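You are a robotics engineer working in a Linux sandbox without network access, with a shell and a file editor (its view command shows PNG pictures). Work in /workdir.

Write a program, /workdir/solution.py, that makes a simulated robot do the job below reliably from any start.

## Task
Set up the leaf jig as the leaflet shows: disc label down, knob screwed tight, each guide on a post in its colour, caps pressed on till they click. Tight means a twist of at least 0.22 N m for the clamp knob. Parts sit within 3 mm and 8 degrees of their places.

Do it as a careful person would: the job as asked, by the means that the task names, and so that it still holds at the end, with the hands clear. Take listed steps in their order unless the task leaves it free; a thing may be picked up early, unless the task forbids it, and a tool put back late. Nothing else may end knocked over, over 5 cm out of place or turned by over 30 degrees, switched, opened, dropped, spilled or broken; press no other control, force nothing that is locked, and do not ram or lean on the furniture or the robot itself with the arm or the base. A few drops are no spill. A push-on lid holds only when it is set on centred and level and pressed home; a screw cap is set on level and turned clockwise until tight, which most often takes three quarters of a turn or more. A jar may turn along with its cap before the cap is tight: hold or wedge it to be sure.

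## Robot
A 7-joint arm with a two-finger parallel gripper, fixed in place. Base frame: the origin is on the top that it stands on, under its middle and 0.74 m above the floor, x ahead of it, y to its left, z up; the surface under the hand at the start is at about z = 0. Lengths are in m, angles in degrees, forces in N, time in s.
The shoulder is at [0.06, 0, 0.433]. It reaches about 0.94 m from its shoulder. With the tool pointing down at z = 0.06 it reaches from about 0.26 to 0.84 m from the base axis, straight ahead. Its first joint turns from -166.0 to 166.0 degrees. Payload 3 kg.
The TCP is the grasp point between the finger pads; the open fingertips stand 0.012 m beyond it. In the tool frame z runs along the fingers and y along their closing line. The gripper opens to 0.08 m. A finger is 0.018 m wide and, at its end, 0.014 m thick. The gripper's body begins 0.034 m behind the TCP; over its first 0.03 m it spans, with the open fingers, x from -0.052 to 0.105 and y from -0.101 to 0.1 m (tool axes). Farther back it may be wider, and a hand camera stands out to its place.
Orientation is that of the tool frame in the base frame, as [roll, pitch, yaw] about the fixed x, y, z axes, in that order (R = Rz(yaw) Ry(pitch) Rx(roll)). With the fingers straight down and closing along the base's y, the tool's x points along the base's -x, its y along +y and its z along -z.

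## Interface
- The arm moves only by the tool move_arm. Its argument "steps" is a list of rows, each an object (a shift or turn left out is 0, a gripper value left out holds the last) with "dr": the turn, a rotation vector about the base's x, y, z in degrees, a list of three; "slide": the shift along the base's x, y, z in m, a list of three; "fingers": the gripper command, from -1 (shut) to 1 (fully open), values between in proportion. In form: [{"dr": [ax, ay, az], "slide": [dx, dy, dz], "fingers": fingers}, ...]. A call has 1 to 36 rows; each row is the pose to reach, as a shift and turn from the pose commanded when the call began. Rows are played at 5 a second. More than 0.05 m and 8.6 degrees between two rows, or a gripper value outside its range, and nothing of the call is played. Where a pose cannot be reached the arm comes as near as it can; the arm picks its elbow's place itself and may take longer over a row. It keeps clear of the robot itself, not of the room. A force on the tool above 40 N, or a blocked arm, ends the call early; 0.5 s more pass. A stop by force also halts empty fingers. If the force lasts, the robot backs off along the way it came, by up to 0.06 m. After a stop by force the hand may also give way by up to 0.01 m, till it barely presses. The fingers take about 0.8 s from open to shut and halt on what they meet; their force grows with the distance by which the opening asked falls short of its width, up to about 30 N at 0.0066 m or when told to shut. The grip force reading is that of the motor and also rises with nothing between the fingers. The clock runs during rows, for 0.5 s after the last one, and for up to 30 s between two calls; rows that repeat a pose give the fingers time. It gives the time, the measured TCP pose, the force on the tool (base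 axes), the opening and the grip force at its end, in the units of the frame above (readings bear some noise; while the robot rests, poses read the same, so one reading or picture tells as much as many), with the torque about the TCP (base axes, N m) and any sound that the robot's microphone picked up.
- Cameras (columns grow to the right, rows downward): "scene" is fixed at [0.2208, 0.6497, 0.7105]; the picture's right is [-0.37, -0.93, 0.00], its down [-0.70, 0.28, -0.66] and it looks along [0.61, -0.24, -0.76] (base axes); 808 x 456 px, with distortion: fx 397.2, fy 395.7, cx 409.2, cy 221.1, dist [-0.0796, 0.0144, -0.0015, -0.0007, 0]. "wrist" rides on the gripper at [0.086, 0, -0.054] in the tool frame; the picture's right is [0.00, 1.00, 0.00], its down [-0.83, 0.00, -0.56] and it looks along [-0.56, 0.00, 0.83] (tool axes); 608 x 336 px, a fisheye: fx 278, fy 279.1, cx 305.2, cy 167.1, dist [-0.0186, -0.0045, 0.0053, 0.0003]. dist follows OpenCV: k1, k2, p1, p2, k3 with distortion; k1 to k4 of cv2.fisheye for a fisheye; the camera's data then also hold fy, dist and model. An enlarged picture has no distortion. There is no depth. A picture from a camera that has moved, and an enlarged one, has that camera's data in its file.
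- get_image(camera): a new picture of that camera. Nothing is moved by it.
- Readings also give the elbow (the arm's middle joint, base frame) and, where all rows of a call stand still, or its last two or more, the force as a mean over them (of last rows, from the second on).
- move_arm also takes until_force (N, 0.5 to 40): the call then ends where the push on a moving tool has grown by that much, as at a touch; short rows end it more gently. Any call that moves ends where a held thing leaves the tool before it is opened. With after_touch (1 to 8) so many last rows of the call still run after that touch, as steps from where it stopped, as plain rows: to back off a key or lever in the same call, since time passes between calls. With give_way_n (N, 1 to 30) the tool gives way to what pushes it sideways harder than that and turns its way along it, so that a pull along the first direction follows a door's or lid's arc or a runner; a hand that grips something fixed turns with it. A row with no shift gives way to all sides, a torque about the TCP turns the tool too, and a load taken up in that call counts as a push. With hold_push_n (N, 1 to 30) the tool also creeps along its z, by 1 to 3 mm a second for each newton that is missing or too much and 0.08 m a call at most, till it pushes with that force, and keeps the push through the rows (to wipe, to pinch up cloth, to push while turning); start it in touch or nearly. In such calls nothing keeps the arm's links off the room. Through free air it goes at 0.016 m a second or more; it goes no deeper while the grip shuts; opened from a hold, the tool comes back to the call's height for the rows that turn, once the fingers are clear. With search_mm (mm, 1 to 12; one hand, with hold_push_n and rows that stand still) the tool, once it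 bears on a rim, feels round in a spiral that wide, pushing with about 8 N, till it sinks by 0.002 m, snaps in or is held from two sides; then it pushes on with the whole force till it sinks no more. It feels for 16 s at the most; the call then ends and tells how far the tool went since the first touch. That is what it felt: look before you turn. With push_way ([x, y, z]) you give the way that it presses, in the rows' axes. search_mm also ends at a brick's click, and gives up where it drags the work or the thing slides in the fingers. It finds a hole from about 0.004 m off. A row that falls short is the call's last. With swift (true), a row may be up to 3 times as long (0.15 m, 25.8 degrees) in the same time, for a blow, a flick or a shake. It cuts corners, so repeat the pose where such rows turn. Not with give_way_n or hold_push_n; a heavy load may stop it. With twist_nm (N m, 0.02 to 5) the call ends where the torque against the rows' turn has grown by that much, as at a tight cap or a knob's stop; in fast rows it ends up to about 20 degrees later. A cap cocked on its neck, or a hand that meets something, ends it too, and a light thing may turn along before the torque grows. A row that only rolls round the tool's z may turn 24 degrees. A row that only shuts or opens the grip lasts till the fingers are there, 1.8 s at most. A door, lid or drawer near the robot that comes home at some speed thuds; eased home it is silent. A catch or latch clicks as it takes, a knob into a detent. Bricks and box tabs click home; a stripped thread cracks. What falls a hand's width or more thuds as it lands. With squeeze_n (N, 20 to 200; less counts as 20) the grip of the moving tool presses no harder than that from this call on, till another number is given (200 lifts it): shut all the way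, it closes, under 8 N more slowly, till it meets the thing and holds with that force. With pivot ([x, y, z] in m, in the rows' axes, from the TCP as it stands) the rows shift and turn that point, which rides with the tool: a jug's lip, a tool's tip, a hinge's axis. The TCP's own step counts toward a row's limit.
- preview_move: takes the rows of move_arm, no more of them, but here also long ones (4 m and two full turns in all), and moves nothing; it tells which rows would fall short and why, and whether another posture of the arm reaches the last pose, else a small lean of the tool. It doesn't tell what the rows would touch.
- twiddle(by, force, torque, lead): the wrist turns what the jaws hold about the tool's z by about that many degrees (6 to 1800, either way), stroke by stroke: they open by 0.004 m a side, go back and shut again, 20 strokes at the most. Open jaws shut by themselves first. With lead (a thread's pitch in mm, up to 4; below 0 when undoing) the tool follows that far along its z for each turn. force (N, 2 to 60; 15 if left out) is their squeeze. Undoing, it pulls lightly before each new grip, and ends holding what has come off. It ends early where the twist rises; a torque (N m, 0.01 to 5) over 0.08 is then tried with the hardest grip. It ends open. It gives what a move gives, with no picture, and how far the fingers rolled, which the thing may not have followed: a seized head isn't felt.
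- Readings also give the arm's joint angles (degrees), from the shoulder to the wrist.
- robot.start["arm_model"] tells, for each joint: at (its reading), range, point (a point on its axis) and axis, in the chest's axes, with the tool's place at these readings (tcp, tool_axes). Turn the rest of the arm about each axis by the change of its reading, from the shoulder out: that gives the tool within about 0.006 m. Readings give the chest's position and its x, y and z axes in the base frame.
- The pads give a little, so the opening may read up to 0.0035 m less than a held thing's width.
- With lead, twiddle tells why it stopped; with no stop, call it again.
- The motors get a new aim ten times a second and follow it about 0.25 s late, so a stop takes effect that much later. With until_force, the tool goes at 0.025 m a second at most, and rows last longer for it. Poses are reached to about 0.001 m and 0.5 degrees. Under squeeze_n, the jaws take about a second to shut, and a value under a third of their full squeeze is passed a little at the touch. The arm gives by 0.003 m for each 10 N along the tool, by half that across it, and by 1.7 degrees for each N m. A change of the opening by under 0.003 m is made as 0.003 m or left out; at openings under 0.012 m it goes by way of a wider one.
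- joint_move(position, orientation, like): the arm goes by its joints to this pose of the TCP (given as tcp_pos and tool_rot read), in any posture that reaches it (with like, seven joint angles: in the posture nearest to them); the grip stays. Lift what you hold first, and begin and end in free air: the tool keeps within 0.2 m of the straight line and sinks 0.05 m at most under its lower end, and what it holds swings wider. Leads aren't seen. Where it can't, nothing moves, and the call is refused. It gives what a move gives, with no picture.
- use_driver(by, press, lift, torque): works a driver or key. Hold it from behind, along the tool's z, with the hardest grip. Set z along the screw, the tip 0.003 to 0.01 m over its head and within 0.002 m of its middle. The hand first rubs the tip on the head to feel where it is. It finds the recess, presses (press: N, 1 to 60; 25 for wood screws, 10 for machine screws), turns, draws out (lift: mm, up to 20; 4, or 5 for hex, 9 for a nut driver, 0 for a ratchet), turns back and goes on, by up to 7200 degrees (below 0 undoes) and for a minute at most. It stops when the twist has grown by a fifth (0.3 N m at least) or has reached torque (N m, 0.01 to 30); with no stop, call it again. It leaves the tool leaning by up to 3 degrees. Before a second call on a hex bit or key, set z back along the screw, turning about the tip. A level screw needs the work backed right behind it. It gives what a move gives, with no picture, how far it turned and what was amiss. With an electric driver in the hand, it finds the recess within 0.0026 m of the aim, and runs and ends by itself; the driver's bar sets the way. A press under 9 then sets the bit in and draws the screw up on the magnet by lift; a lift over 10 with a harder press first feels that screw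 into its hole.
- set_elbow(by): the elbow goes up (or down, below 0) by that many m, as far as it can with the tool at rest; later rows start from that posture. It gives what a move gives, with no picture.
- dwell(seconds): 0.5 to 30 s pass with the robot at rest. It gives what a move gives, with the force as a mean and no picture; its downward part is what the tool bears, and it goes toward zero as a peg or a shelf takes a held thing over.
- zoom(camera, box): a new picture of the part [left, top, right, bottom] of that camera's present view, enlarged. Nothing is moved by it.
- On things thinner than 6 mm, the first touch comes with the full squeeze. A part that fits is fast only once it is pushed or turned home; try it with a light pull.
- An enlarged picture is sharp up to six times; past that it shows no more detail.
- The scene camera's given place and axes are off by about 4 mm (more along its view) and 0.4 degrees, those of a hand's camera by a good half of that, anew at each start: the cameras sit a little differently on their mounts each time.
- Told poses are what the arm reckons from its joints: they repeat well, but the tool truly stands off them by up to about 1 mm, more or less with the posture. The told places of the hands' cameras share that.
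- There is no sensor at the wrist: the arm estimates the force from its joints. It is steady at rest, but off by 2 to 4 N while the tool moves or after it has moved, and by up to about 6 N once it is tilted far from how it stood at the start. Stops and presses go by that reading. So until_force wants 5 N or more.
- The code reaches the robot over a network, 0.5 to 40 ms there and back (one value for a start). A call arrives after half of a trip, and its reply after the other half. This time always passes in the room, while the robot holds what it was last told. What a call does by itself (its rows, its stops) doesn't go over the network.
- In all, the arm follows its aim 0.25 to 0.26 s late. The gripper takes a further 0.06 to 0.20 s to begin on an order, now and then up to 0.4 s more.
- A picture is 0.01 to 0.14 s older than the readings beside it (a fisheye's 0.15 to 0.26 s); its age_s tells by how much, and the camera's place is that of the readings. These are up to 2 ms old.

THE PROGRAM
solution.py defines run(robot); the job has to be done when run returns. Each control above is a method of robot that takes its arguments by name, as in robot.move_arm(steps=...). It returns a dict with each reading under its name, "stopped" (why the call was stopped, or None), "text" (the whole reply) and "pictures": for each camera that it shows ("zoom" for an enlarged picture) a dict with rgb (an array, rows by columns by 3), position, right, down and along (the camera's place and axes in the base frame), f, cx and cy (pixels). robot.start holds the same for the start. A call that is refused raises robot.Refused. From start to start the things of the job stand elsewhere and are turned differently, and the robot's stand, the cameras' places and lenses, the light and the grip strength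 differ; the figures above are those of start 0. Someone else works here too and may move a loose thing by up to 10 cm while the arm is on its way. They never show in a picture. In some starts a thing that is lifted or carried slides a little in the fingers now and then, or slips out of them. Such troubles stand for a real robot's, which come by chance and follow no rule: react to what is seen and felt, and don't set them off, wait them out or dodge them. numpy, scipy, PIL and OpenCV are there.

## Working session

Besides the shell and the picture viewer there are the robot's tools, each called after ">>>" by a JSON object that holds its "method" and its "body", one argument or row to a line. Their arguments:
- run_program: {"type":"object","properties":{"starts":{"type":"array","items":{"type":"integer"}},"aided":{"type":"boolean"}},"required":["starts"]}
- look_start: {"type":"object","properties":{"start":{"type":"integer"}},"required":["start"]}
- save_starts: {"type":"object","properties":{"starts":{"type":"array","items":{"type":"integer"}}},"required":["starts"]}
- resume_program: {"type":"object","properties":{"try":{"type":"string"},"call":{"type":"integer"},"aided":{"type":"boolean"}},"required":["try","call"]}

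Start 0 reads:
t: 0.0
tcp_pos: [0.4801, -0.0718, 0.2646]
tool_rot: [180.0, 0.0, -180.0]
ft_force: [0.0, 0.0, 0.0]
wrist_torque: [0.0, 0.0, 0.0]
width: 0.08
gripper_force: 0.2
joint angles: [40.1, -5.1, -50.8, 151.1, -7.3, 32.2, -4.4]
elbow: [0.1199, -0.0331, 0.752]
chest position: [-0.0, -0.0002, 0.4328]
chest axes: [[1.0, 0.0, 0.0], [0.0, 1.0, 0.0], [0.0, 0.0, 1.0]]
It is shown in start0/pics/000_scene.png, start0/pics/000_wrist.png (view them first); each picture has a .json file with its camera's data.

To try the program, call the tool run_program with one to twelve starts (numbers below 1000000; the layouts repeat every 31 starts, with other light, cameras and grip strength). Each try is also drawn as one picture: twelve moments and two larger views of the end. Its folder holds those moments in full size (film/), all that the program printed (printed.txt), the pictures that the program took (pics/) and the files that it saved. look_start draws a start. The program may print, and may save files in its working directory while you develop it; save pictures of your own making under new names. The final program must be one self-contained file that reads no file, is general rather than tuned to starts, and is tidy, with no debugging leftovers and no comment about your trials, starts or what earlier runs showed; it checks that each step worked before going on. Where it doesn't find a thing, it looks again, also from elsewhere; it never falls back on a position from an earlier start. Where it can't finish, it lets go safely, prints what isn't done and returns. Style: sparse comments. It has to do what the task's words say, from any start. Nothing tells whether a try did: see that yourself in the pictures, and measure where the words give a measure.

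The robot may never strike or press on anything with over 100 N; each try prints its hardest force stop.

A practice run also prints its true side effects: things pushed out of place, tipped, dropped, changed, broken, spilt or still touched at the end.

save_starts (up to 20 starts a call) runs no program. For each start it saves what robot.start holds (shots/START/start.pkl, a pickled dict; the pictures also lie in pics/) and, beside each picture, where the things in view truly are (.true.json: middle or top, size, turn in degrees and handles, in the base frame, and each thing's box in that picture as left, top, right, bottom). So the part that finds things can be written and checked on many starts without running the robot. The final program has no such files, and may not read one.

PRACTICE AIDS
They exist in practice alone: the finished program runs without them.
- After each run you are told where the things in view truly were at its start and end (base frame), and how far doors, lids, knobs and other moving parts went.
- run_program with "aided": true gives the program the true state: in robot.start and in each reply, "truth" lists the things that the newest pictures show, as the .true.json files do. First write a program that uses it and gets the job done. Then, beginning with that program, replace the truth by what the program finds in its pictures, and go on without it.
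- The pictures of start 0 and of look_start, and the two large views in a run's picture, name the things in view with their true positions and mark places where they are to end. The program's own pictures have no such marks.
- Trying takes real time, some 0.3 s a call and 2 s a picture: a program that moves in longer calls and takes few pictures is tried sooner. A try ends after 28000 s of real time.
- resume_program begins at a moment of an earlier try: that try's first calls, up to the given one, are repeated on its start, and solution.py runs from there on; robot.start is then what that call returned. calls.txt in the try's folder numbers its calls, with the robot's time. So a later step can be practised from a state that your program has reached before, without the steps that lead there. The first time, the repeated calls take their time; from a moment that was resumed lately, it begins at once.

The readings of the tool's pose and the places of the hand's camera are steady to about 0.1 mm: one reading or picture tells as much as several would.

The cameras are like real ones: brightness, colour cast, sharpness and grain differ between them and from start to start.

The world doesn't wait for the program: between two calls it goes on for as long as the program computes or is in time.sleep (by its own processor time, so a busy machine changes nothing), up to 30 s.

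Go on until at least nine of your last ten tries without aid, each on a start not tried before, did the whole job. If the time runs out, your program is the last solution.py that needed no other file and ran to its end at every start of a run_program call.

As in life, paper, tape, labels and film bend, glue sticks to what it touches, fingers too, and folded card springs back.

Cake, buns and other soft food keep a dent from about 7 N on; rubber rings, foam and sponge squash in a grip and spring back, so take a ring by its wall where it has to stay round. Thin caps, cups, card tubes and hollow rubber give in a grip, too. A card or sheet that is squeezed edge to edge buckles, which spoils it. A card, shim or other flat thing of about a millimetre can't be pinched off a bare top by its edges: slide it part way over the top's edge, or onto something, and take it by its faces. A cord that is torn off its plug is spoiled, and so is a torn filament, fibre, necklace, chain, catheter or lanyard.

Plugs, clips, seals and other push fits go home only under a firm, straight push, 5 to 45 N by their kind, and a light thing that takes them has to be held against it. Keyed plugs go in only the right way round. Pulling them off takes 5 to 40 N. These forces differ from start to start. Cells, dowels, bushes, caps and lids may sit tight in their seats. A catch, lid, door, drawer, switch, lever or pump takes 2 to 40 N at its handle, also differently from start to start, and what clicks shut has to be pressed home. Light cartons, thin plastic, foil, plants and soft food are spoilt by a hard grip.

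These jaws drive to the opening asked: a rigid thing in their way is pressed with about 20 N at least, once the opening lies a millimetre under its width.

```bash
cd /workdir; ls -laR . | head -50; cat start0/pics/*.json
```

```text
.:
total 16
drwxr-xr-x  4 agent agent 4096 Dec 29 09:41 .
drwxr-xr-x 22 root  root  4096 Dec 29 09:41 ..
drwxr-xr-x  2 agent agent 4096 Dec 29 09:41 pics
drwxr-xr-x  3 agent agent 4096 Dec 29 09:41 start0

./pics:
total 8
drwxr-xr-x 2 agent agent 4096 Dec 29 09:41 .
drwxr-xr-x 4 agent agent 4096 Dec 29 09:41 ..

./start0:
total 12
drwxr-xr-x 3 agent agent 4096 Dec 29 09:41 .
drwxr-xr-x 4 agent agent 4096 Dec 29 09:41 ..
drwxr-xr-x 2 agent agent 4096 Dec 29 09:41 pics

./start0/pics:
total 784
drwxr-xr-x 2 agent agent   4096 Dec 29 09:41 .
drwxr-xr-x 3 agent agent   4096 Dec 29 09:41 ..
-rw-r--r-- 1 agent agent    277 Jan  1  1970 000_scene.json
-rw-r--r-- 1 agent agent 464704 Jan  1  1970 000_scene.png
-rw-r--r-- 1 agent agent    271 Jan  1  1970 000_wrist.json
-rw-r--r-- 1 agent agent 318736 Jan  1  1970 000_wrist.png
{"position": [0.2208, 0.6497, 0.7105], "right": [-0.3708, -0.9287, 0.0], "down": [-0.7012, 0.2799, -0.6557], "along": [0.609, -0.2431, -0.755], "f": 397.2, "cx": 409.2, "cy": 221.1, "fy": 395.7, "dist": [-0.0796, 0.0144, -0.0015, -0.0007, 0], "model": "radial", "age_s": 0.035}{"position": [0.3951, -0.0716, 0.32], "right": [-0.0002, 1.0, 0.0001], "down": [0.8278, 0.0001, 0.5609], "along": [0.5609, 0.0001, -0.8278], "f": 278.0, "cx": 305.2, "cy": 167.1, "fy": 279.1, "dist": [-0.0186, -0.0045, 0.0053, 0.0003], "model": "fisheye", "age_s": 0.198}
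```

View /workdir/start0/pics/000_scene.png

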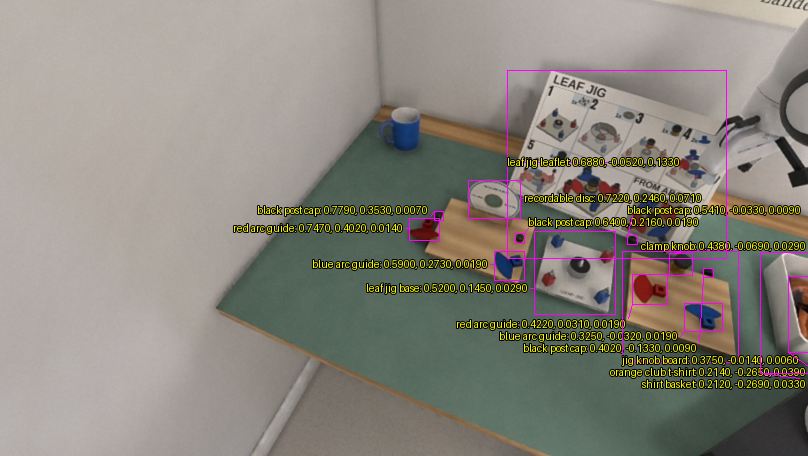

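View /workdir/start0/pics/000_wrist.png

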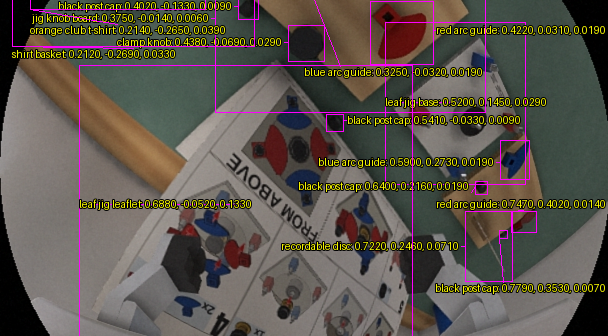

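>>> {"method": "save_starts", "body": {
  "starts": [0,1,2,3,4,5,6,7,8,9,10,11,12,13,14,15,16,17,18,19]
}}

```text
shots/0: start.pkl, pics/000_scene.true.json, pics/000_wrist.true.json
shots/1: start.pkl, pics/000_scene.true.json, pics/000_wrist.true.json
shots/2: start.pkl, pics/000_scene.true.json, pics/000_wrist.true.json
shots/3: start.pkl, pics/000_scene.true.json, pics/000_wrist.true.json
shots/4: start.pkl, pics/000_scene.true.json, pics/000_wrist.true.json
shots/5: start.pkl, pics/000_scene.true.json, pics/000_wrist.true.json
shots/6: start.pkl, pics/000_scene.true.json, pics/000_wrist.true.json
shots/7: start.pkl, pics/000_scene.true.json, pics/000_wrist.true.json
shots/8: start.pkl, pics/000_scene.true.json, pics/000_wrist.true.json
shots/9: start.pkl, pics/000_scene.true.json, pics/000_wrist.true.json
shots/10: start.pkl, pics/000_scene.true.json, pics/000_wrist.true.json
shots/11: start.pkl, pics/000_scene.true.json, pics/000_wrist.true.json
shots/12: start.pkl, pics/000_scene.true.json, pics/000_wrist.true.json
shots/13: start.pkl, pics/000_scene.true.json, pics/000_wrist.true.json
shots/14: start.pkl, pics/000_scene.true.json, pics/000_wrist.true.json
shots/15: start.pkl, pics/000_scene.true.json, pics/000_wrist.true.json
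shots/16: start.pkl, pics/000_scene.true.json, pics/000_wrist.true.json
shots/17: start.pkl, pics/000_scene.true.json, pics/000_wrist.true.json
shots/18: start.pkl, pics/000_scene.true.json, pics/000_wrist.true.json
shots/19: start.pkl, pics/000_scene.true.json, pics/000_wrist.true.json
```

```bash
cd /workdir; ls -R shots | head -30; cat shots/0/pics/*scene.true.json; nproc; free -g; python3 -c "import cv2, scipy, numpy, sys; print(cv2.__version__, scipy.__version__, numpy.__version__, sys.version)"; pip list 2>/dev/null
```

```text
shots:
0
1
10
11
12
13
14
15
16
17
18
19
2
3
4
5
6
7
8
9

shots/0:
pics
start.pkl

shots/0/pics:
000_scene.json
000_scene.png
000_scene.true.json
{"time_s": 0.0, "things": [{"name": "leaf jig base", "centre": [0.52, 0.145, 0.029], "size": [0.15, 0.15, 0.059], "yaw": -135.0, "tilt": 0, "foot_top_z": [0.0, 0.059], "box": [534, 231, 615, 314]}, {"name": "recordable disc", "centre": [0.722, 0.246, 0.071], "size": [0.118, 0.118, 0.001], "yaw": 45.0, "tilt": 90, "foot_top_z": [0.012, 0.13], "box": [468, 180, 520, 218]}, {"name": "red arc guide", "centre": [0.747, 0.402, 0.014], "size": [0.062, 0.075, 0.013], "yaw": -46.0, "tilt": 17, "foot_top_z": [-0.006, 0.034], "box": [409, 218, 439, 240]}, {"name": "blue arc guide", "centre": [0.59, 0.273, 0.019], "size": [0.056, 0.075, 0.013], "yaw": -99.0, "tilt": 0, "foot_top_z": [0.012, 0.025], "box": [494, 251, 524, 280]}, {"name": "red arc guide", "centre": [0.422, 0.031, 0.019], "size": [0.062, 0.075, 0.013], "yaw": -132.0, "tilt": 0, "foot_top_z": [0.012, 0.025], "box": [632, 274, 667, 304]}, {"name": "blue arc guide", "centre": [0.325, -0.032, 0.019], "size": [0.056, 0.075, 0.013], "yaw": 144.0, "tilt": 0, "foot_top_z": [0.012, 0.025], "box": [684, 303, 722, 331]}, {"name": "black post cap", "centre":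 [0.779, 0.353, 0.007], "size": [0.018, 0.018, 0.014], "yaw": -5.0, "tilt": 0, "foot_top_z": [0.0, 0.015], "box": [434, 211, 443, 220]}, {"name": "black post cap", "centre": [0.64, 0.216, 0.019], "size": [0.018, 0.018, 0.014], "yaw": -135.0, "tilt": 0, "foot_top_z": [0.012, 0.027], "box": [515, 233, 524, 243]}, {"name": "black post cap", "centre": [0.541, -0.033, 0.009], "size": [0.018, 0.018, 0.014], "yaw": -137.0, "tilt": 88, "foot_top_z": [-0.004, 0.021], "box": [627, 235, 637, 244]}, {"name": "black post cap", "centre": [0.402, -0.133, 0.009], "size": [0.018, 0.018, 0.014], "yaw": -138.0, "tilt": 90, "foot_top_z": [-0.001, 0.019], "box": [703, 268, 713, 277]}, {"name": "clamp knob", "centre": [0.438, -0.069, 0.029], "size": [0.035, 0.035, 0.033], "yaw": 9.0, "tilt": 0, "foot_top_z": [0.012, 0.045], "box": [669, 253, 692, 275]}, {"name": "leaf jig leaflet", "centre": [0.688, -0.052, 0.133], "size": [0.42, 0.193, 0.265], "yaw": -143.0, "tilt": 0, "foot_top_z": [0.0, 0.265], "box": [507, 70, 726, 258]}, {"name": "jig knob board", "centre": [0.375, -0.014, 0.006], "size": [0.21, 0.18, 0.012], "yaw": -135.0, "tilt": 0, "foot_top_z": [0.0, 0.012], "box": [622, 251, 738, 362]}, {"name": "orange club t-shirt", "centre": [0.214, -0.265, 0.039], "corners": [[0.119, -0.224, 0.018], [0.212, -0.371, 0.013], [0.313, -0.307, 0.006], [0.24, -0.166, 0.014]], "top_z": 0.12, "own_corners": [[0.135, -0.208, 0.006], [0.186, -0.283, 0.006], [0.221, -0.362, 0.005], [0.246, -0.182, 0.005]], "lies_open": 0.21, "neck": [0.31, -0.309, 0.015], "box": [788, 276, 838, 352]}, {"name": "shirt basket", "centre": [0.212, -0.269, 0.033], "size": [0.205, 0.225, 0.065], "yaw": -135.0, "tilt": 0, "foot_top_z": [0.0, 0.065], "box": [760, 252, 838, 373]}]}2
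               total        used        free      shared  buff/cache   available
Mem:               3           0           3           0           0           3
Swap:              0           0           0
4.12.0 1.16.1 2.3.5 3.13.15 (main, Aug  5 2026, 12:25:43) [GCC 15.3.0]
```

>>> {"method": "save_starts", "body": {
  "starts": [20,21,22,23,24,25,26,27,28,29,30]
}}

```text
shots/20: start.pkl, pics/000_scene.true.json, pics/000_wrist.true.json
shots/21: start.pkl, pics/000_scene.true.json, pics/000_wrist.true.json
shots/22: start.pkl, pics/000_scene.true.json, pics/000_wrist.true.json
shots/23: start.pkl, pics/000_scene.true.json, pics/000_wrist.true.json
shots/24: start.pkl, pics/000_scene.true.json, pics/000_wrist.true.json
shots/25: start.pkl, pics/000_scene.true.json, pics/000_wrist.true.json
shots/26: start.pkl, pics/000_scene.true.json, pics/000_wrist.true.json
shots/27: start.pkl, pics/000_scene.true.json, pics/000_wrist.true.json
shots/28: start.pkl, pics/000_scene.true.json, pics/000_wrist.true.json
shots/29: start.pkl, pics/000_scene.true.json, pics/000_wrist.true.json
shots/30: start.pkl, pics/000_scene.true.json, pics/000_wrist.true.json
```

```bash
cd /workdir; python3 -c "
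import pickle
s=pickle.load(open('shots/0/start.pkl','rb'))
for k,v in s.items():
    if k=='pictures':
        for c,p in v.items():
            print(c,{a:(b.shape if a=='rgb' else b) for a,b in p.items()})
    else: print(k,v)
"
python3 -c "
import json
for i in range(20):
    t=json.load(open(f'shots/{i}/pics/000_scene.true.json'))
    print('---',i)
    for x in t['things']:
        print('  ',x['name'],x.get('centre'),x.get('size'),x.get('yaw'),x.get('tilt'),[k for k in x if k not in('name','centre','size','yaw','tilt','box','foot_top_z')])
" | head -150
```

```text
stopped None
text t: 0.0
tcp_pos: [0.4801, -0.0718, 0.2646]
tool_rot: [180.0, 0.0, -180.0]
ft_force: [0.0, 0.0, 0.0]
wrist_torque: [0.0, 0.0, 0.0]
width: 0.08
gripper_force: 0.2
joint angles: [40.1, -5.1, -50.8, 151.1, -7.3, 32.2, -4.4]
elbow: [0.1199, -0.0331, 0.752]
chest position: [-0.0, -0.0002, 0.4328]
chest axes: [[1.0, 0.0, 0.0], [0.0, 1.0, 0.0], [0.0, 0.0, 1.0]]
t 0.0
tcp_pos [0.4801, -0.0718, 0.2646]
tool_rot [180.0, 0.0, -180.0]
ft_force [0.0, 0.0, 0.0]
wrist_torque [0.0, 0.0, 0.0]
width 0.08
gripper_force 0.2
joint angles [40.1, -5.1, -50.8, 151.1, -7.3, 32.2, -4.4]
elbow [0.1199, -0.0331, 0.752]
chest position [-0.0, -0.0002, 0.4328]
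chest axes [[1.0, 0.0, 0.0], [0.0, 1.0, 0.0], [0.0, 0.0, 1.0]]
scene {'position': array([0.2208, 0.6497, 0.7105]), 'right': array([-0.3708, -0.9287,  0.    ]), 'down': array([-0.7012,  0.2799, -0.6557]), 'along': array([ 0.609 , -0.2431, -0.755 ]), 'f': 397.2, 'cx': 409.2, 'cy': 221.1, 'fy': 395.7, 'dist': array([-0.0796,  0.0144, -0.0015, -0.0007,  0.    ]), 'model': 'radial', 'age_s': 0.035, 'rgb': (456, 808, 3)}
wrist {'position': array([ 0.3951, -0.0716,  0.32  ]), 'right': array([-2.e-04,  1.e+00,  1.e-04]), 'down': array([8.278e-01, 1.000e-04, 5.609e-01]), 'along': array([ 5.609e-01,  1.000e-04, -8.278e-01]), 'f': 278.0, 'cx': 305.2, 'cy': 167.1, 'fy': 279.1, 'dist': array([-0.0186, -0.0045,  0.0053,  0.0003]), 'model': 'fisheye', 'age_s': 0.198, 'rgb': (336, 608, 3)}
arm_model {'at': [40.07, -5.06, -50.8, 151.15, -7.33, 32.25, -4.45], 'range': [[-164.0, 164.0], [-99.0, 99.0], [-164.0, 164.0], [6.0, 174.0], [-164.0, 164.0], [-33.0, 179.0], [-209.0, 119.0]], 'point': [[0.06, 0.0, 0.0], [0.06, 0.0, 0.0], [0.0387, -0.0179, 0.3148], [0.1196, -0.0334, 0.3194], [0.3922, -0.0649, 0.0384], [0.3922, -0.0649, 0.0384], [0.4799, -0.0717, -0.0686]], 'axis': [[0.0, 0.0, 1.0], [-0.6437, 0.7653, 0.0], [-0.0675, -0.0567, 0.9961], [0.1838, 0.9806, 0.0683], [0.5323, -0.0409, -0.8456], [0.0769, 0.997, 0.0002], [0.0003, 0.0002, -1.0]], 'slides': [False, False, False, False, False, False, False], 'tcp': [0.48, -0.0717, -0.1686], 'tool_axes': [[-1.0, -0.0007, -0.0003], [-0.0007, 1.0, 0.0002], [0.0003, 0.0002, -1.0]]}
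--- 0
   leaf jig base [0.52, 0.145, 0.029] [0.15, 0.15, 0.059] -135.0 0 []
   recordable disc [0.722, 0.246, 0.071] [0.118, 0.118, 0.001] 45.0 90 []
   red arc guide [0.747, 0.402, 0.014] [0.062, 0.075, 0.013] -46.0 17 []
   blue arc guide [0.59, 0.273, 0.019] [0.056, 0.075, 0.013] -99.0 0 []
   red arc guide [0.422, 0.031, 0.019] [0.062, 0.075, 0.013] -132.0 0 []
   blue arc guide [0.325, -0.032, 0.019] [0.056, 0.075, 0.013] 144.0 0 []
   black post cap [0.779, 0.353, 0.007] [0.018, 0.018, 0.014] -5.0 0 []
   black post cap [0.64, 0.216, 0.019] [0.018, 0.018, 0.014] -135.0 0 []
   black post cap [0.541, -0.033, 0.009] [0.018, 0.018, 0.014] -137.0 88 []
   black post cap [0.402, -0.133, 0.009] [0.018, 0.018, 0.014] -138.0 90 []
   clamp knob [0.438, -0.069, 0.029] [0.035, 0.035, 0.033] 9.0 0 []
   leaf jig leaflet [0.688, -0.052, 0.133] [0.42, 0.193, 0.265] -143.0 0 []
   jig knob board [0.375, -0.014, 0.006] [0.21, 0.18, 0.012] -135.0 0 []
   orange club t-shirt [0.214, -0.265, 0.039] None None None ['corners', 'top_z', 'own_corners', 'lies_open', 'neck']
   shirt basket [0.212, -0.269, 0.033] [0.205, 0.225, 0.065] -135.0 0 []
--- 1
   leaf jig base [0.265, 0.42, 0.029] [0.15, 0.15, 0.059] -90.0 0 []
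   recordable disc [0.336, 0.635, 0.071] [0.118, 0.118, 0.001] 90.0 90 []
   red arc guide [0.182, 0.692, 0.019] [0.062, 0.075, 0.013] -33.0 0 []
   blue arc guide [0.179, 0.578, 0.017] [0.056, 0.075, 0.013] -56.0 16 []
   red arc guide [0.249, 0.271, 0.019] [0.062, 0.075, 0.013] -153.0 0 []
   blue arc guide [0.232, 0.157, 0.019] [0.056, 0.075, 0.013] -180.0 0 []
   black post cap [0.342, 0.751, 0.007] [0.018, 0.018, 0.014] 162.0 0 []
   black post cap [0.328, 0.548, 0.019] [0.018, 0.018, 0.014] 150.0 0 []
   black post cap [0.383, 0.245, 0.009] [0.018, 0.018, 0.014] -88.0 88 []
   black post cap [0.376, 0.217, 0.007] [0.018, 0.018, 0.014] 146.0 0 []
   clamp knob [0.335, 0.167, 0.029] [0.035, 0.035, 0.033] -99.0 0 []
   leaf jig leaflet [0.518, 0.439, 0.133] [0.42, 0.193, 0.265] -94.0 0 []
   jig knob board [0.275, 0.205, 0.006] [0.21, 0.18, 0.012] -90.0 0 []
--- 2
   leaf jig base [0.265, 0.47, 0.029] [0.15, 0.15, 0.059] -90.0 0 []
   recordable disc [0.337, 0.685, 0.071] [0.118, 0.118, 0.001] 90.0 90 []
   red arc guide [0.198, 0.791, 0.019] [0.062, 0.075, 0.013] 144.0 28 []
   blue arc guide [0.261, 0.636, 0.019] [0.056, 0.075, 0.013] 176.0 0 []
   red arc guide [0.229, 0.312, 0.019] [0.062, 0.075, 0.013] 27.0 0 []
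   blue arc guide [0.232, 0.207, 0.019] [0.056, 0.075, 0.013] -180.0 0 []
   black post cap [0.291, 0.725, 0.019] [0.018, 0.018, 0.014] 151.0 0 []
   black post cap [0.339, 0.78, 0.019] [0.018, 0.018, 0.014] 76.0 0 []
   black post cap [0.329, 0.229, 0.019] [0.018, 0.018, 0.014] -35.0 0 []
   black post cap [0.363, 0.193, 0.019] [0.018, 0.018, 0.014] -83.0 0 []
   clamp knob [0.366, 0.09, 0.017] [0.035, 0.035, 0.033] -146.0 180 []
   leaf jig leaflet [0.54, 0.47, 0.133] [0.42, 0.193, 0.265] -88.0 0 []
   jig knob board [0.275, 0.255, 0.006] [0.21, 0.18, 0.012] -90.0 0 []
--- 3
   leaf jig base [0.52, 0.145, 0.029] [0.15, 0.15, 0.059] -135.0 0 []
   recordable disc [0.718, 0.247, 0.071] [0.118, 0.118, 0.001] 43.0 90 []
   red arc guide [0.684, 0.354, 0.019] [0.062, 0.075, 0.013] -121.0 0 []
   blue arc guide [0.612, 0.291, 0.019] [0.056, 0.075, 0.013] 133.0 0 []
   red arc guide [0.391, 0.047, 0.019] [0.062, 0.075, 0.013] 37.0 0 []
   blue arc guide [0.31, -0.018, 0.019] [0.056, 0.075, 0.013] 135.0 0 []
   black post cap [0.646, 0.214, 0.019] [0.018, 0.018, 0.014] 42.0 0 []
   black post cap [0.796, 0.313, 0.019] [0.018, 0.018, 0.014] -173.0 0 []
   black post cap [0.488, -0.013, 0.019] [0.018, 0.018, 0.014] -16.0 0 []
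   black post cap [0.272, -0.116, 0.007] [0.018, 0.018, 0.014] -117.0 180 []
   clamp knob [0.433, -0.051, 0.029] [0.035, 0.035, 0.033] -13.0 0 []
   leaf jig leaflet [0.658, -0.046, 0.133] [0.42, 0.193, 0.265] -132.0 0 []
   jig knob board [0.375, -0.014, 0.006] [0.21, 0.18, 0.012] -135.0 0 []
   jig disc board [0.676, 0.292, 0.016] [0.21, 0.18, 0.032] -137.0 0 []
--- 4
   leaf jig base [0.265, 0.47, 0.029] [0.15, 0.15, 0.059] -90.0 0 []
   recordable disc [0.336, 0.685, 0.071] [0.118, 0.118, 0.001] 90.0 90 []
   red arc guide [0.2, 0.788, 0.019] [0.062, 0.075, 0.013] -23.0 0 []
   blue arc guide [0.191, 0.603, 0.019] [0.056, 0.075, 0.013] 60.0 0 []
   red arc guide [0.225, 0.34, 0.019] [0.062, 0.075, 0.013] -3.0 0 []
   blue arc guide [0.232, 0.207, 0.019] [0.056, 0.075, 0.013] -180.0 0 []
   black post cap [0.327, 0.775, 0.019] [0.018, 0.018, 0.014] 30.0 0 []
   black post cap [0.308, 0.69, 0.019] [0.018, 0.018, 0.014] -176.0 0 []
   black post cap [0.362, 0.255, 0.019] [0.018, 0.018, 0.014] -32.0 0 []
   black post cap [0.32, 0.325, 0.019] [0.018, 0.018, 0.014] 170.0 0 []
   clamp knob [0.401, 0.168, 0.017] [0.035, 0.035, 0.033] -92.0 90 []
   leaf jig leaflet [0.539, 0.467, 0.133] [0.42, 0.193, 0.265] -85.0 0 []
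   jig knob board [0.275, 0.255, 0.006] [0.21, 0.18, 0.012] -90.0 0 []
   orange club t-shirt [0.339, -0.036, 0.039] None None None ['corners', 'top_z', 'own_corners', 'lies_open', 'neck']
   shirt basket [0.34, -0.04, 0.033] [0.205, 0.225, 0.065] -90.0 0 []
--- 5
   leaf jig base [0.45, 0.161, 0.029] [0.15, 0.15, 0.059] -144.0 0 []
   recordable disc [0.687, 0.211, 0.071] [0.118, 0.118, 0.001] 45.0 90 []
   red arc guide [0.643, 0.367, 0.019] [0.062, 0.075, 0.013] 6.0 0 []
   blue arc guide [0.584, 0.257, 0.019] [0.056, 0.075, 0.013] -145.0 0 []
   red arc guide [0.345, 0.012, 0.019] [0.062, 0.075, 0.013] 135.0 0 []
   blue arc guide [0.275, -0.053, 0.019] [0.056, 0.075, 0.013] 135.0 0 []
   black post cap [0.668, 0.247, 0.019] [0.018, 0.018, 0.014] 107.0 0 []
   black post cap [0.63, 0.155, 0.019] [0.018, 0.018, 0.014] 132.0 0 []
   black post cap [0.353, 0.098, 0.007] [0.018, 0.018, 0.014] -172.0 0 []
   black post cap [0.464, 0.014, 0.007] [0.018, 0.018, 0.014] 17.0 180 []
   clamp knob [0.376, -0.109, 0.029] [0.035, 0.035, 0.033] -95.0 0 []
   leaf jig leaflet [0.618, -0.137, 0.133] [0.42, 0.193, 0.265] -128.0 0 []
   jig knob board [0.339, -0.05, 0.006] [0.21, 0.18, 0.012] -135.0 0 []
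   orange club t-shirt [0.179, -0.3, 0.039] None None None ['corners', 'top_z', 'own_corners', 'lies_open', 'neck']
   shirt basket [0.177, -0.304, 0.033] [0.205, 0.225, 0.065] -135.0 0 []
--- 6
   leaf jig base [0.265, 0.47, 0.029] [0.15, 0.15, 0.059] -90.0 0 []
   recordable disc [0.334, 0.683, 0.071] [0.118, 0.118, 0.001] 91.0 90 []
   red arc guide [0.231, 0.728, 0.019] [0.062, 0.075, 0.013] -179.0 0 []
   blue arc guide [0.171, 0.638, 0.016] [0.056, 0.075, 0.013] -92.0 23 []
   red arc guide [0.197, 0.328, 0.019] [0.062, 0.075, 0.013] -101.0 0 []
   blue arc guide [0.232, 0.207, 0.019] [0.056, 0.075, 0.013] -180.0 0 []
   black post cap [0.265, 0.8, 0.007] [0.018, 0.018, 0.014] 56.0 0 []
   black post cap [0.347, 0.599, 0.019] [0.018, 0.018, 0.014] 119.0 0 []
   black post cap [0.351, 0.135, 0.009] [0.018, 0.018, 0.014] 9.0 88 []
   black post cap [0.347, 0.242, 0.019] [0.018, 0.018, 0.014] -134.0 0 []
   clamp knob [0.297, 0.179, 0.029] [0.035, 0.035, 0.033] -2.0 0 []
   jig knob board [0.275, 0.255, 0.006] [0.21, 0.18, 0.012] -90.0 0 []
   leaf jig leaflet [0.523, 0.567, 0.133] [0.42, 0.193, 0.265] -94.0 0 []
   orange club t-shirt [0.339, -0.036, 0.039] None None None ['corners', 'top_z', 'own_corners', 'lies_open', 'neck']
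--- 7
   leaf jig base [0.265, 0.47, 0.029] [0.15, 0.15, 0.059] -90.0 0 []
   recordable disc [0.336, 0.685, 0.071] [0.118, 0.118, 0.001] 90.0 90 []
   red arc guide [0.179, 0.757, 0.017] [0.062, 0.075, 0.013] -100.0 18 []
   blue arc guide [0.216, 0.614, 0.019] [0.056, 0.075, 0.013] 163.0 0 []
   red arc guide [0.258, 0.322, 0.019] [0.062, 0.075, 0.013] -15.0 0 []
   blue arc guide [0.233, 0.21, 0.019] [0.056, 0.075, 0.013] 178.0 0 []
   black post cap [0.288, 0.712, 0.019] [0.018, 0.018, 0.014] 93.0 0 []
   black post cap [0.3, 0.605, 0.019] [0.018, 0.018, 0.014] -90.0 0 []
   black post cap [0.396, 0.352, 0.007] [0.018, 0.018, 0.014] -154.0 180 []
   black post cap [0.284, 0.182, 0.019] [0.018, 0.018, 0.014] -82.0 0 []
   clamp knob [0.451, 0.2, 0.017] [0.035, 0.035, 0.033] 28.0 180 []
   jig knob board [0.278, 0.257, 0.006] [0.21, 0.18, 0.012] -92.0 0 []
   leaf jig leaflet [0.512, 0.525, 0.133] [0.42, 0.193, 0.265] -92.0 0 []
   orange club t-shirt [0.339, -0.036, 0.039] None None None ['corners', 'top_z', 'own_corners', 'lies_open', 'neck']
   shirt basket [0.34, -0.04, 0.033] [0.205, 0.225, 0.065] -90.0 0 []
--- 8
   leaf jig base [0.52, 0.145, 0.029] [0.15, 0.15, 0.059] -135.0 0 []
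   recordable disc [0.72, 0.234, 0.071] [0.118, 0.118, 0.001] 42.0 90 []
   red arc guide [0.704, 0.371, 0.019] [0.062, 0.075, 0.013] 46.0 0 []
   blue arc guide [0.605, 0.334, 0.019] [0.056, 0.075, 0.013] -21.0 0 []
   red arc guide [0.378, 0.048, 0.019] [0.062, 0.075, 0.013] 136.0 0 []
   blue arc guide [0.309, -0.019, 0.019] [0.056, 0.075, 0.013] 136.0 0 []
   black post cap [0.725, 0.279, 0.019] [0.018, 0.018, 0.014] 117.0 0 []
   black post cap [0.676, 0.231, 0.019] [0.018, 0.018, 0.014] 137.0 0 []
   black post cap [0.459, -0.022, 0.019] [0.018, 0.018, 0.014] -2.0 0 []
   black post cap [0.521, -0.004, 0.007] [0.018, 0.018, 0.014] -158.0 0 []
   clamp knob [0.376, -0.104, 0.029] [0.035, 0.035, 0.033] 57.0 0 []
   leaf jig leaflet [0.663, -0.045, 0.133] [0.42, 0.193, 0.265] -136.0 0 []
   jig knob board [0.373, -0.014, 0.006] [0.21, 0.18, 0.012] -134.0 0 []
   orange club t-shirt [0.214, -0.265, 0.039] None None None ['corners', 'top_z', 'own_corners', 'lies_open', 'neck']
   shirt basket [0.212, -0.269, 0.033] [0.205, 0.225, 0.065] -135.0 0 []
--- 9
   leaf jig base [0.52, 0.145, 0.029] [0.15, 0.15, 0.059] -135.0 0 []
   recordable disc [0.729, 0.243, 0.071] [0.118, 0.118, 0.001] 52.0 90 []
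   red arc guide [0.682, 0.392, 0.019] [0.062, 0.075, 0.013] -122.0 0 []
   blue arc guide [0.618, 0.27, 0.019] [0.056, 0.075, 0.013] 142.0 0 []
   red arc guide [0.381, 0.048, 0.019] [0.062, 0.075, 0.013] 135.0 0 []
   blue arc guide [0.31, -0.018, 0.019] [0.056, 0.075, 0.013] 135.0 0 []
   black post cap [0.589, 0.331, 0.007] [0.018, 0.018, 0.014] -93.0 0 []
   black post cap [0.703, 0.303, 0.019] [0.018, 0.018, 0.014] 91.0 0 []
   black post cap [0.521, 0.005, 0.007] [0.018, 0.018, 0.014] 136.0 0 []
   black post cap [0.458, 0.004, 0.019] [0.018, 0.018, 0.014] 23.0 0 []
   clamp knob [0.42, -0.091, 0.029] [0.035, 0.035, 0.033] -45.0 0 []Exception ignored on flushing sys.stdout:
BrokenPipeError: [Errno 32] Broken pipe
```

```bash
cd /workdir; python3 -c "
import json
for i in range(31):
    t=json.load(open(f'shots/{i}/pics/000_scene.true.json'))
    T=t['things']
    def g(n): return [x for x in T if x['name']==n]
    b=g('leaf jig base')
    print(i,'base',[(x['centre'][:2],x['yaw']) for x in b],'disc',[(x['centre'],x['yaw'],x['tilt']) for x in g('recordable disc')],'knob',[(x['centre'][2],x['tilt']) for x in g('clamp knob')],'caps',[x['tilt'] for x in g('black post cap')],'guides',[x['tilt'] for x in T if 'guide' in x['name']], [x['name'] for x in T if x['name'].split()[-1] not in ('base','disc','guide','cap','knob','leaflet','board')])
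"
python3 -c "
from PIL import Image
ims=[Image.open(f'shots/{i}/pics/000_scene.png') for i in range(12)]
W,H=808,456
for k in range(2):
    m=Image.new('RGB',(W*2,H*3))
    for j in range(6): m.paste(ims[k*6+j].resize((W,H)),((j%2)*W,(j//2)*H))
    m.save(f'/tmp/m{k}.png')
print([i.size for i in ims])
"
```

```text
0 base [([0.52, 0.145], -135.0)] disc [([0.722, 0.246, 0.071], 45.0, 90)] knob [(0.029, 0)] caps [0, 0, 88, 90] guides [17, 0, 0, 0] ['orange club t-shirt', 'shirt basket']
1 base [([0.265, 0.42], -90.0)] disc [([0.336, 0.635, 0.071], 90.0, 90)] knob [(0.029, 0)] caps [0, 0, 88, 0] guides [0, 16, 0, 0] []
2 base [([0.265, 0.47], -90.0)] disc [([0.337, 0.685, 0.071], 90.0, 90)] knob [(0.017, 180)] caps [0, 0, 0, 0] guides [28, 0, 0, 0] []
3 base [([0.52, 0.145], -135.0)] disc [([0.718, 0.247, 0.071], 43.0, 90)] knob [(0.029, 0)] caps [0, 0, 0, 180] guides [0, 0, 0, 0] []
4 base [([0.265, 0.47], -90.0)] disc [([0.336, 0.685, 0.071], 90.0, 90)] knob [(0.017, 90)] caps [0, 0, 0, 0] guides [0, 0, 0, 0] ['orange club t-shirt', 'shirt basket']
5 base [([0.45, 0.161], -144.0)] disc [([0.687, 0.211, 0.071], 45.0, 90)] knob [(0.029, 0)] caps [0, 0, 0, 180] guides [0, 0, 0, 0] ['orange club t-shirt', 'shirt basket']
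6 base [([0.265, 0.47], -90.0)] disc [([0.334, 0.683, 0.071], 91.0, 90)] knob [(0.029, 0)] caps [0, 0, 88, 0] guides [0, 23, 0, 0] ['orange club t-shirt']
7 base [([0.265, 0.47], -90.0)] disc [([0.336, 0.685, 0.071], 90.0, 90)] knob [(0.017, 180)] caps [0, 0, 180, 0] guides [18, 0, 0, 0] ['orange club t-shirt', 'shirt basket']
8 base [([0.52, 0.145], -135.0)] disc [([0.72, 0.234, 0.071], 42.0, 90)] knob [(0.029, 0)] caps [0, 0, 0, 0] guides [0, 0, 0, 0] ['orange club t-shirt', 'shirt basket']
9 base [([0.52, 0.145], -135.0)] disc [([0.729, 0.243, 0.071], 52.0, 90)] knob [(0.029, 0)] caps [0, 0, 0, 0] guides [0, 0, 0, 0] ['orange club t-shirt']
10 base [([0.265, 0.47], -90.0)] disc [([0.341, 0.671, 0.071], 89.0, 90)] knob [(0.017, 90)] caps [0, 0, 180, 0] guides [0, 0, 0, 0] []
11 base [([0.265, 0.52], -90.0)] disc [([0.337, 0.735, 0.071], 90.0, 90)] knob [(0.029, 0)] caps [0, 0, 0, 0] guides [19, 13, 0, 0] ['orange club t-shirt', 'shirt basket']
12 base [([0.555, 0.18], -135.0)] disc [([0.758, 0.281, 0.071], 45.0, 90)] knob [(0.017, 90)] caps [0, 0, 0, 180] guides [0, 22, 0, 0] []
13 base [([0.265, 0.42], -90.0)] disc [([0.335, 0.632, 0.071], 93.0, 90)] knob [(0.018, 90)] caps [0, 0, 0, 180] guides [0, 18, 0, 0] []
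14 base [([0.51, 0.162], 124.0)] disc [([0.722, 0.246, 0.071], 45.0, 90)] knob [(0.029, 0)] caps [0, 0, 88, 0] guides [0, 0, 0, 0] ['orange club t-shirt', 'shirt basket']
15 base [([0.314, 0.35], -89.0)] disc [([0.335, 0.586, 0.071], 91.0, 90)] knob [(0.029, 0)] caps [180, 0, 0, 0] guides [16, 0, 0, 0] []
16 base [([0.265, 0.37], -90.0)] disc [([0.341, 0.584, 0.071], 88.0, 90)] knob [(0.018, 90)] caps [0, 0, 0, 0] guides [0, 13, 0, 0] []
17 base [([0.52, 0.145], -135.0)] disc [([0.716, 0.236, 0.071], 40.0, 90)] knob [(0.017, 90)] caps [0, 0, 0, 0] guides [0, 0, 0, 0] []
18 base [([0.265, 0.42], -90.0)] disc [([0.337, 0.635, 0.071], 90.0, 90)] knob [(0.029, 0)] caps [0, 0, 0, 0] guides [0, 0, 0, 0] []
19 base [([0.531, 0.208], -147.0)] disc [([0.758, 0.281, 0.071], 45.0, 90)] knob [(0.029, 0)] caps [88, 0, 0, 0] guides [0, 0, 0, 0] []
20 base [([0.265, 0.37], -90.0)] disc [([0.335, 0.567, 0.071], 88.0, 90)] knob [(0.029, 0)] caps [0, 0, 0, 90] guides [0, 0, 0, 0] []
21 base [([0.265, 0.42], -90.0)] disc [([0.341, 0.633, 0.071], 85.0, 90)] knob [(0.018, 90)] caps [88, 0, 180, 0] guides [15, 25, 0, 0] []
22 base [([0.52, 0.145], -135.0)] disc [([0.722, 0.246, 0.071], 45.0, 90)] knob [(0.029, 0)] caps [0, 0, 0, 0] guides [0, 0, 0, 0] ['orange club t-shirt', 'shirt basket']
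23 base [([0.491, 0.192], -49.0)] disc [([0.722, 0.246, 0.071], 45.0, 90)] knob [(0.029, 0)] caps [0, 0, 0, 0] guides [0, 0, 0, 0] []
24 base [([0.265, 0.47], -90.0)] disc [([0.336, 0.685, 0.071], 90.0, 90)] knob [(0.018, 90)] caps [0, 0, 0, 0] guides [0, 0, 0, 0] ['orange club t-shirt', 'shirt basket']
25 base [([0.52, 0.145], -135.0)] disc [([0.722, 0.247, 0.071], 47.0, 90)] knob [(0.029, 0)] caps [135, 0, 0, 0] guides [0, 0, 0, 0] []
26 base [([0.265, 0.37], -90.0)] disc [([0.336, 0.581, 0.071], 93.0, 90)] knob [(0.029, 0)] caps [0, 0, 0, 135] guides [13, 0, 0, 0] ['orange club t-shirt']
27 base [([0.243, 0.473], -93.0)] disc [([0.345, 0.691, 0.071], 86.0, 90)] knob [(0.029, 0)] caps [0, 0, 0, 0] guides [0, 0, 0, 0] []
28 base [([0.52, 0.145], -135.0)] disc [([0.722, 0.246, 0.071], 45.0, 90)] knob [(0.029, 0)] caps [0, 0, 0, 0] guides [0, 0, 0, 0] []
29 base [([0.196, 0.477], -9.0)] disc [([0.337, 0.685, 0.071], 90.0, 90)] knob [(0.017, 180)] caps [0, 0, 0, 0] guides [0, 0, 0, 0] []
30 base [([0.52, 0.145], -135.0)] disc [([0.722, 0.246, 0.071], 45.0, 90)] knob [(0.029, 0)] caps [0, 0, 146, 0] guides [0, 0, 0, 0] []
[(808, 456), (808, 456), (808, 456), (808, 456), (808, 456), (808, 456), (808, 456), (808, 456), (808, 456), (808, 456), (808, 456), (808, 456)]
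```

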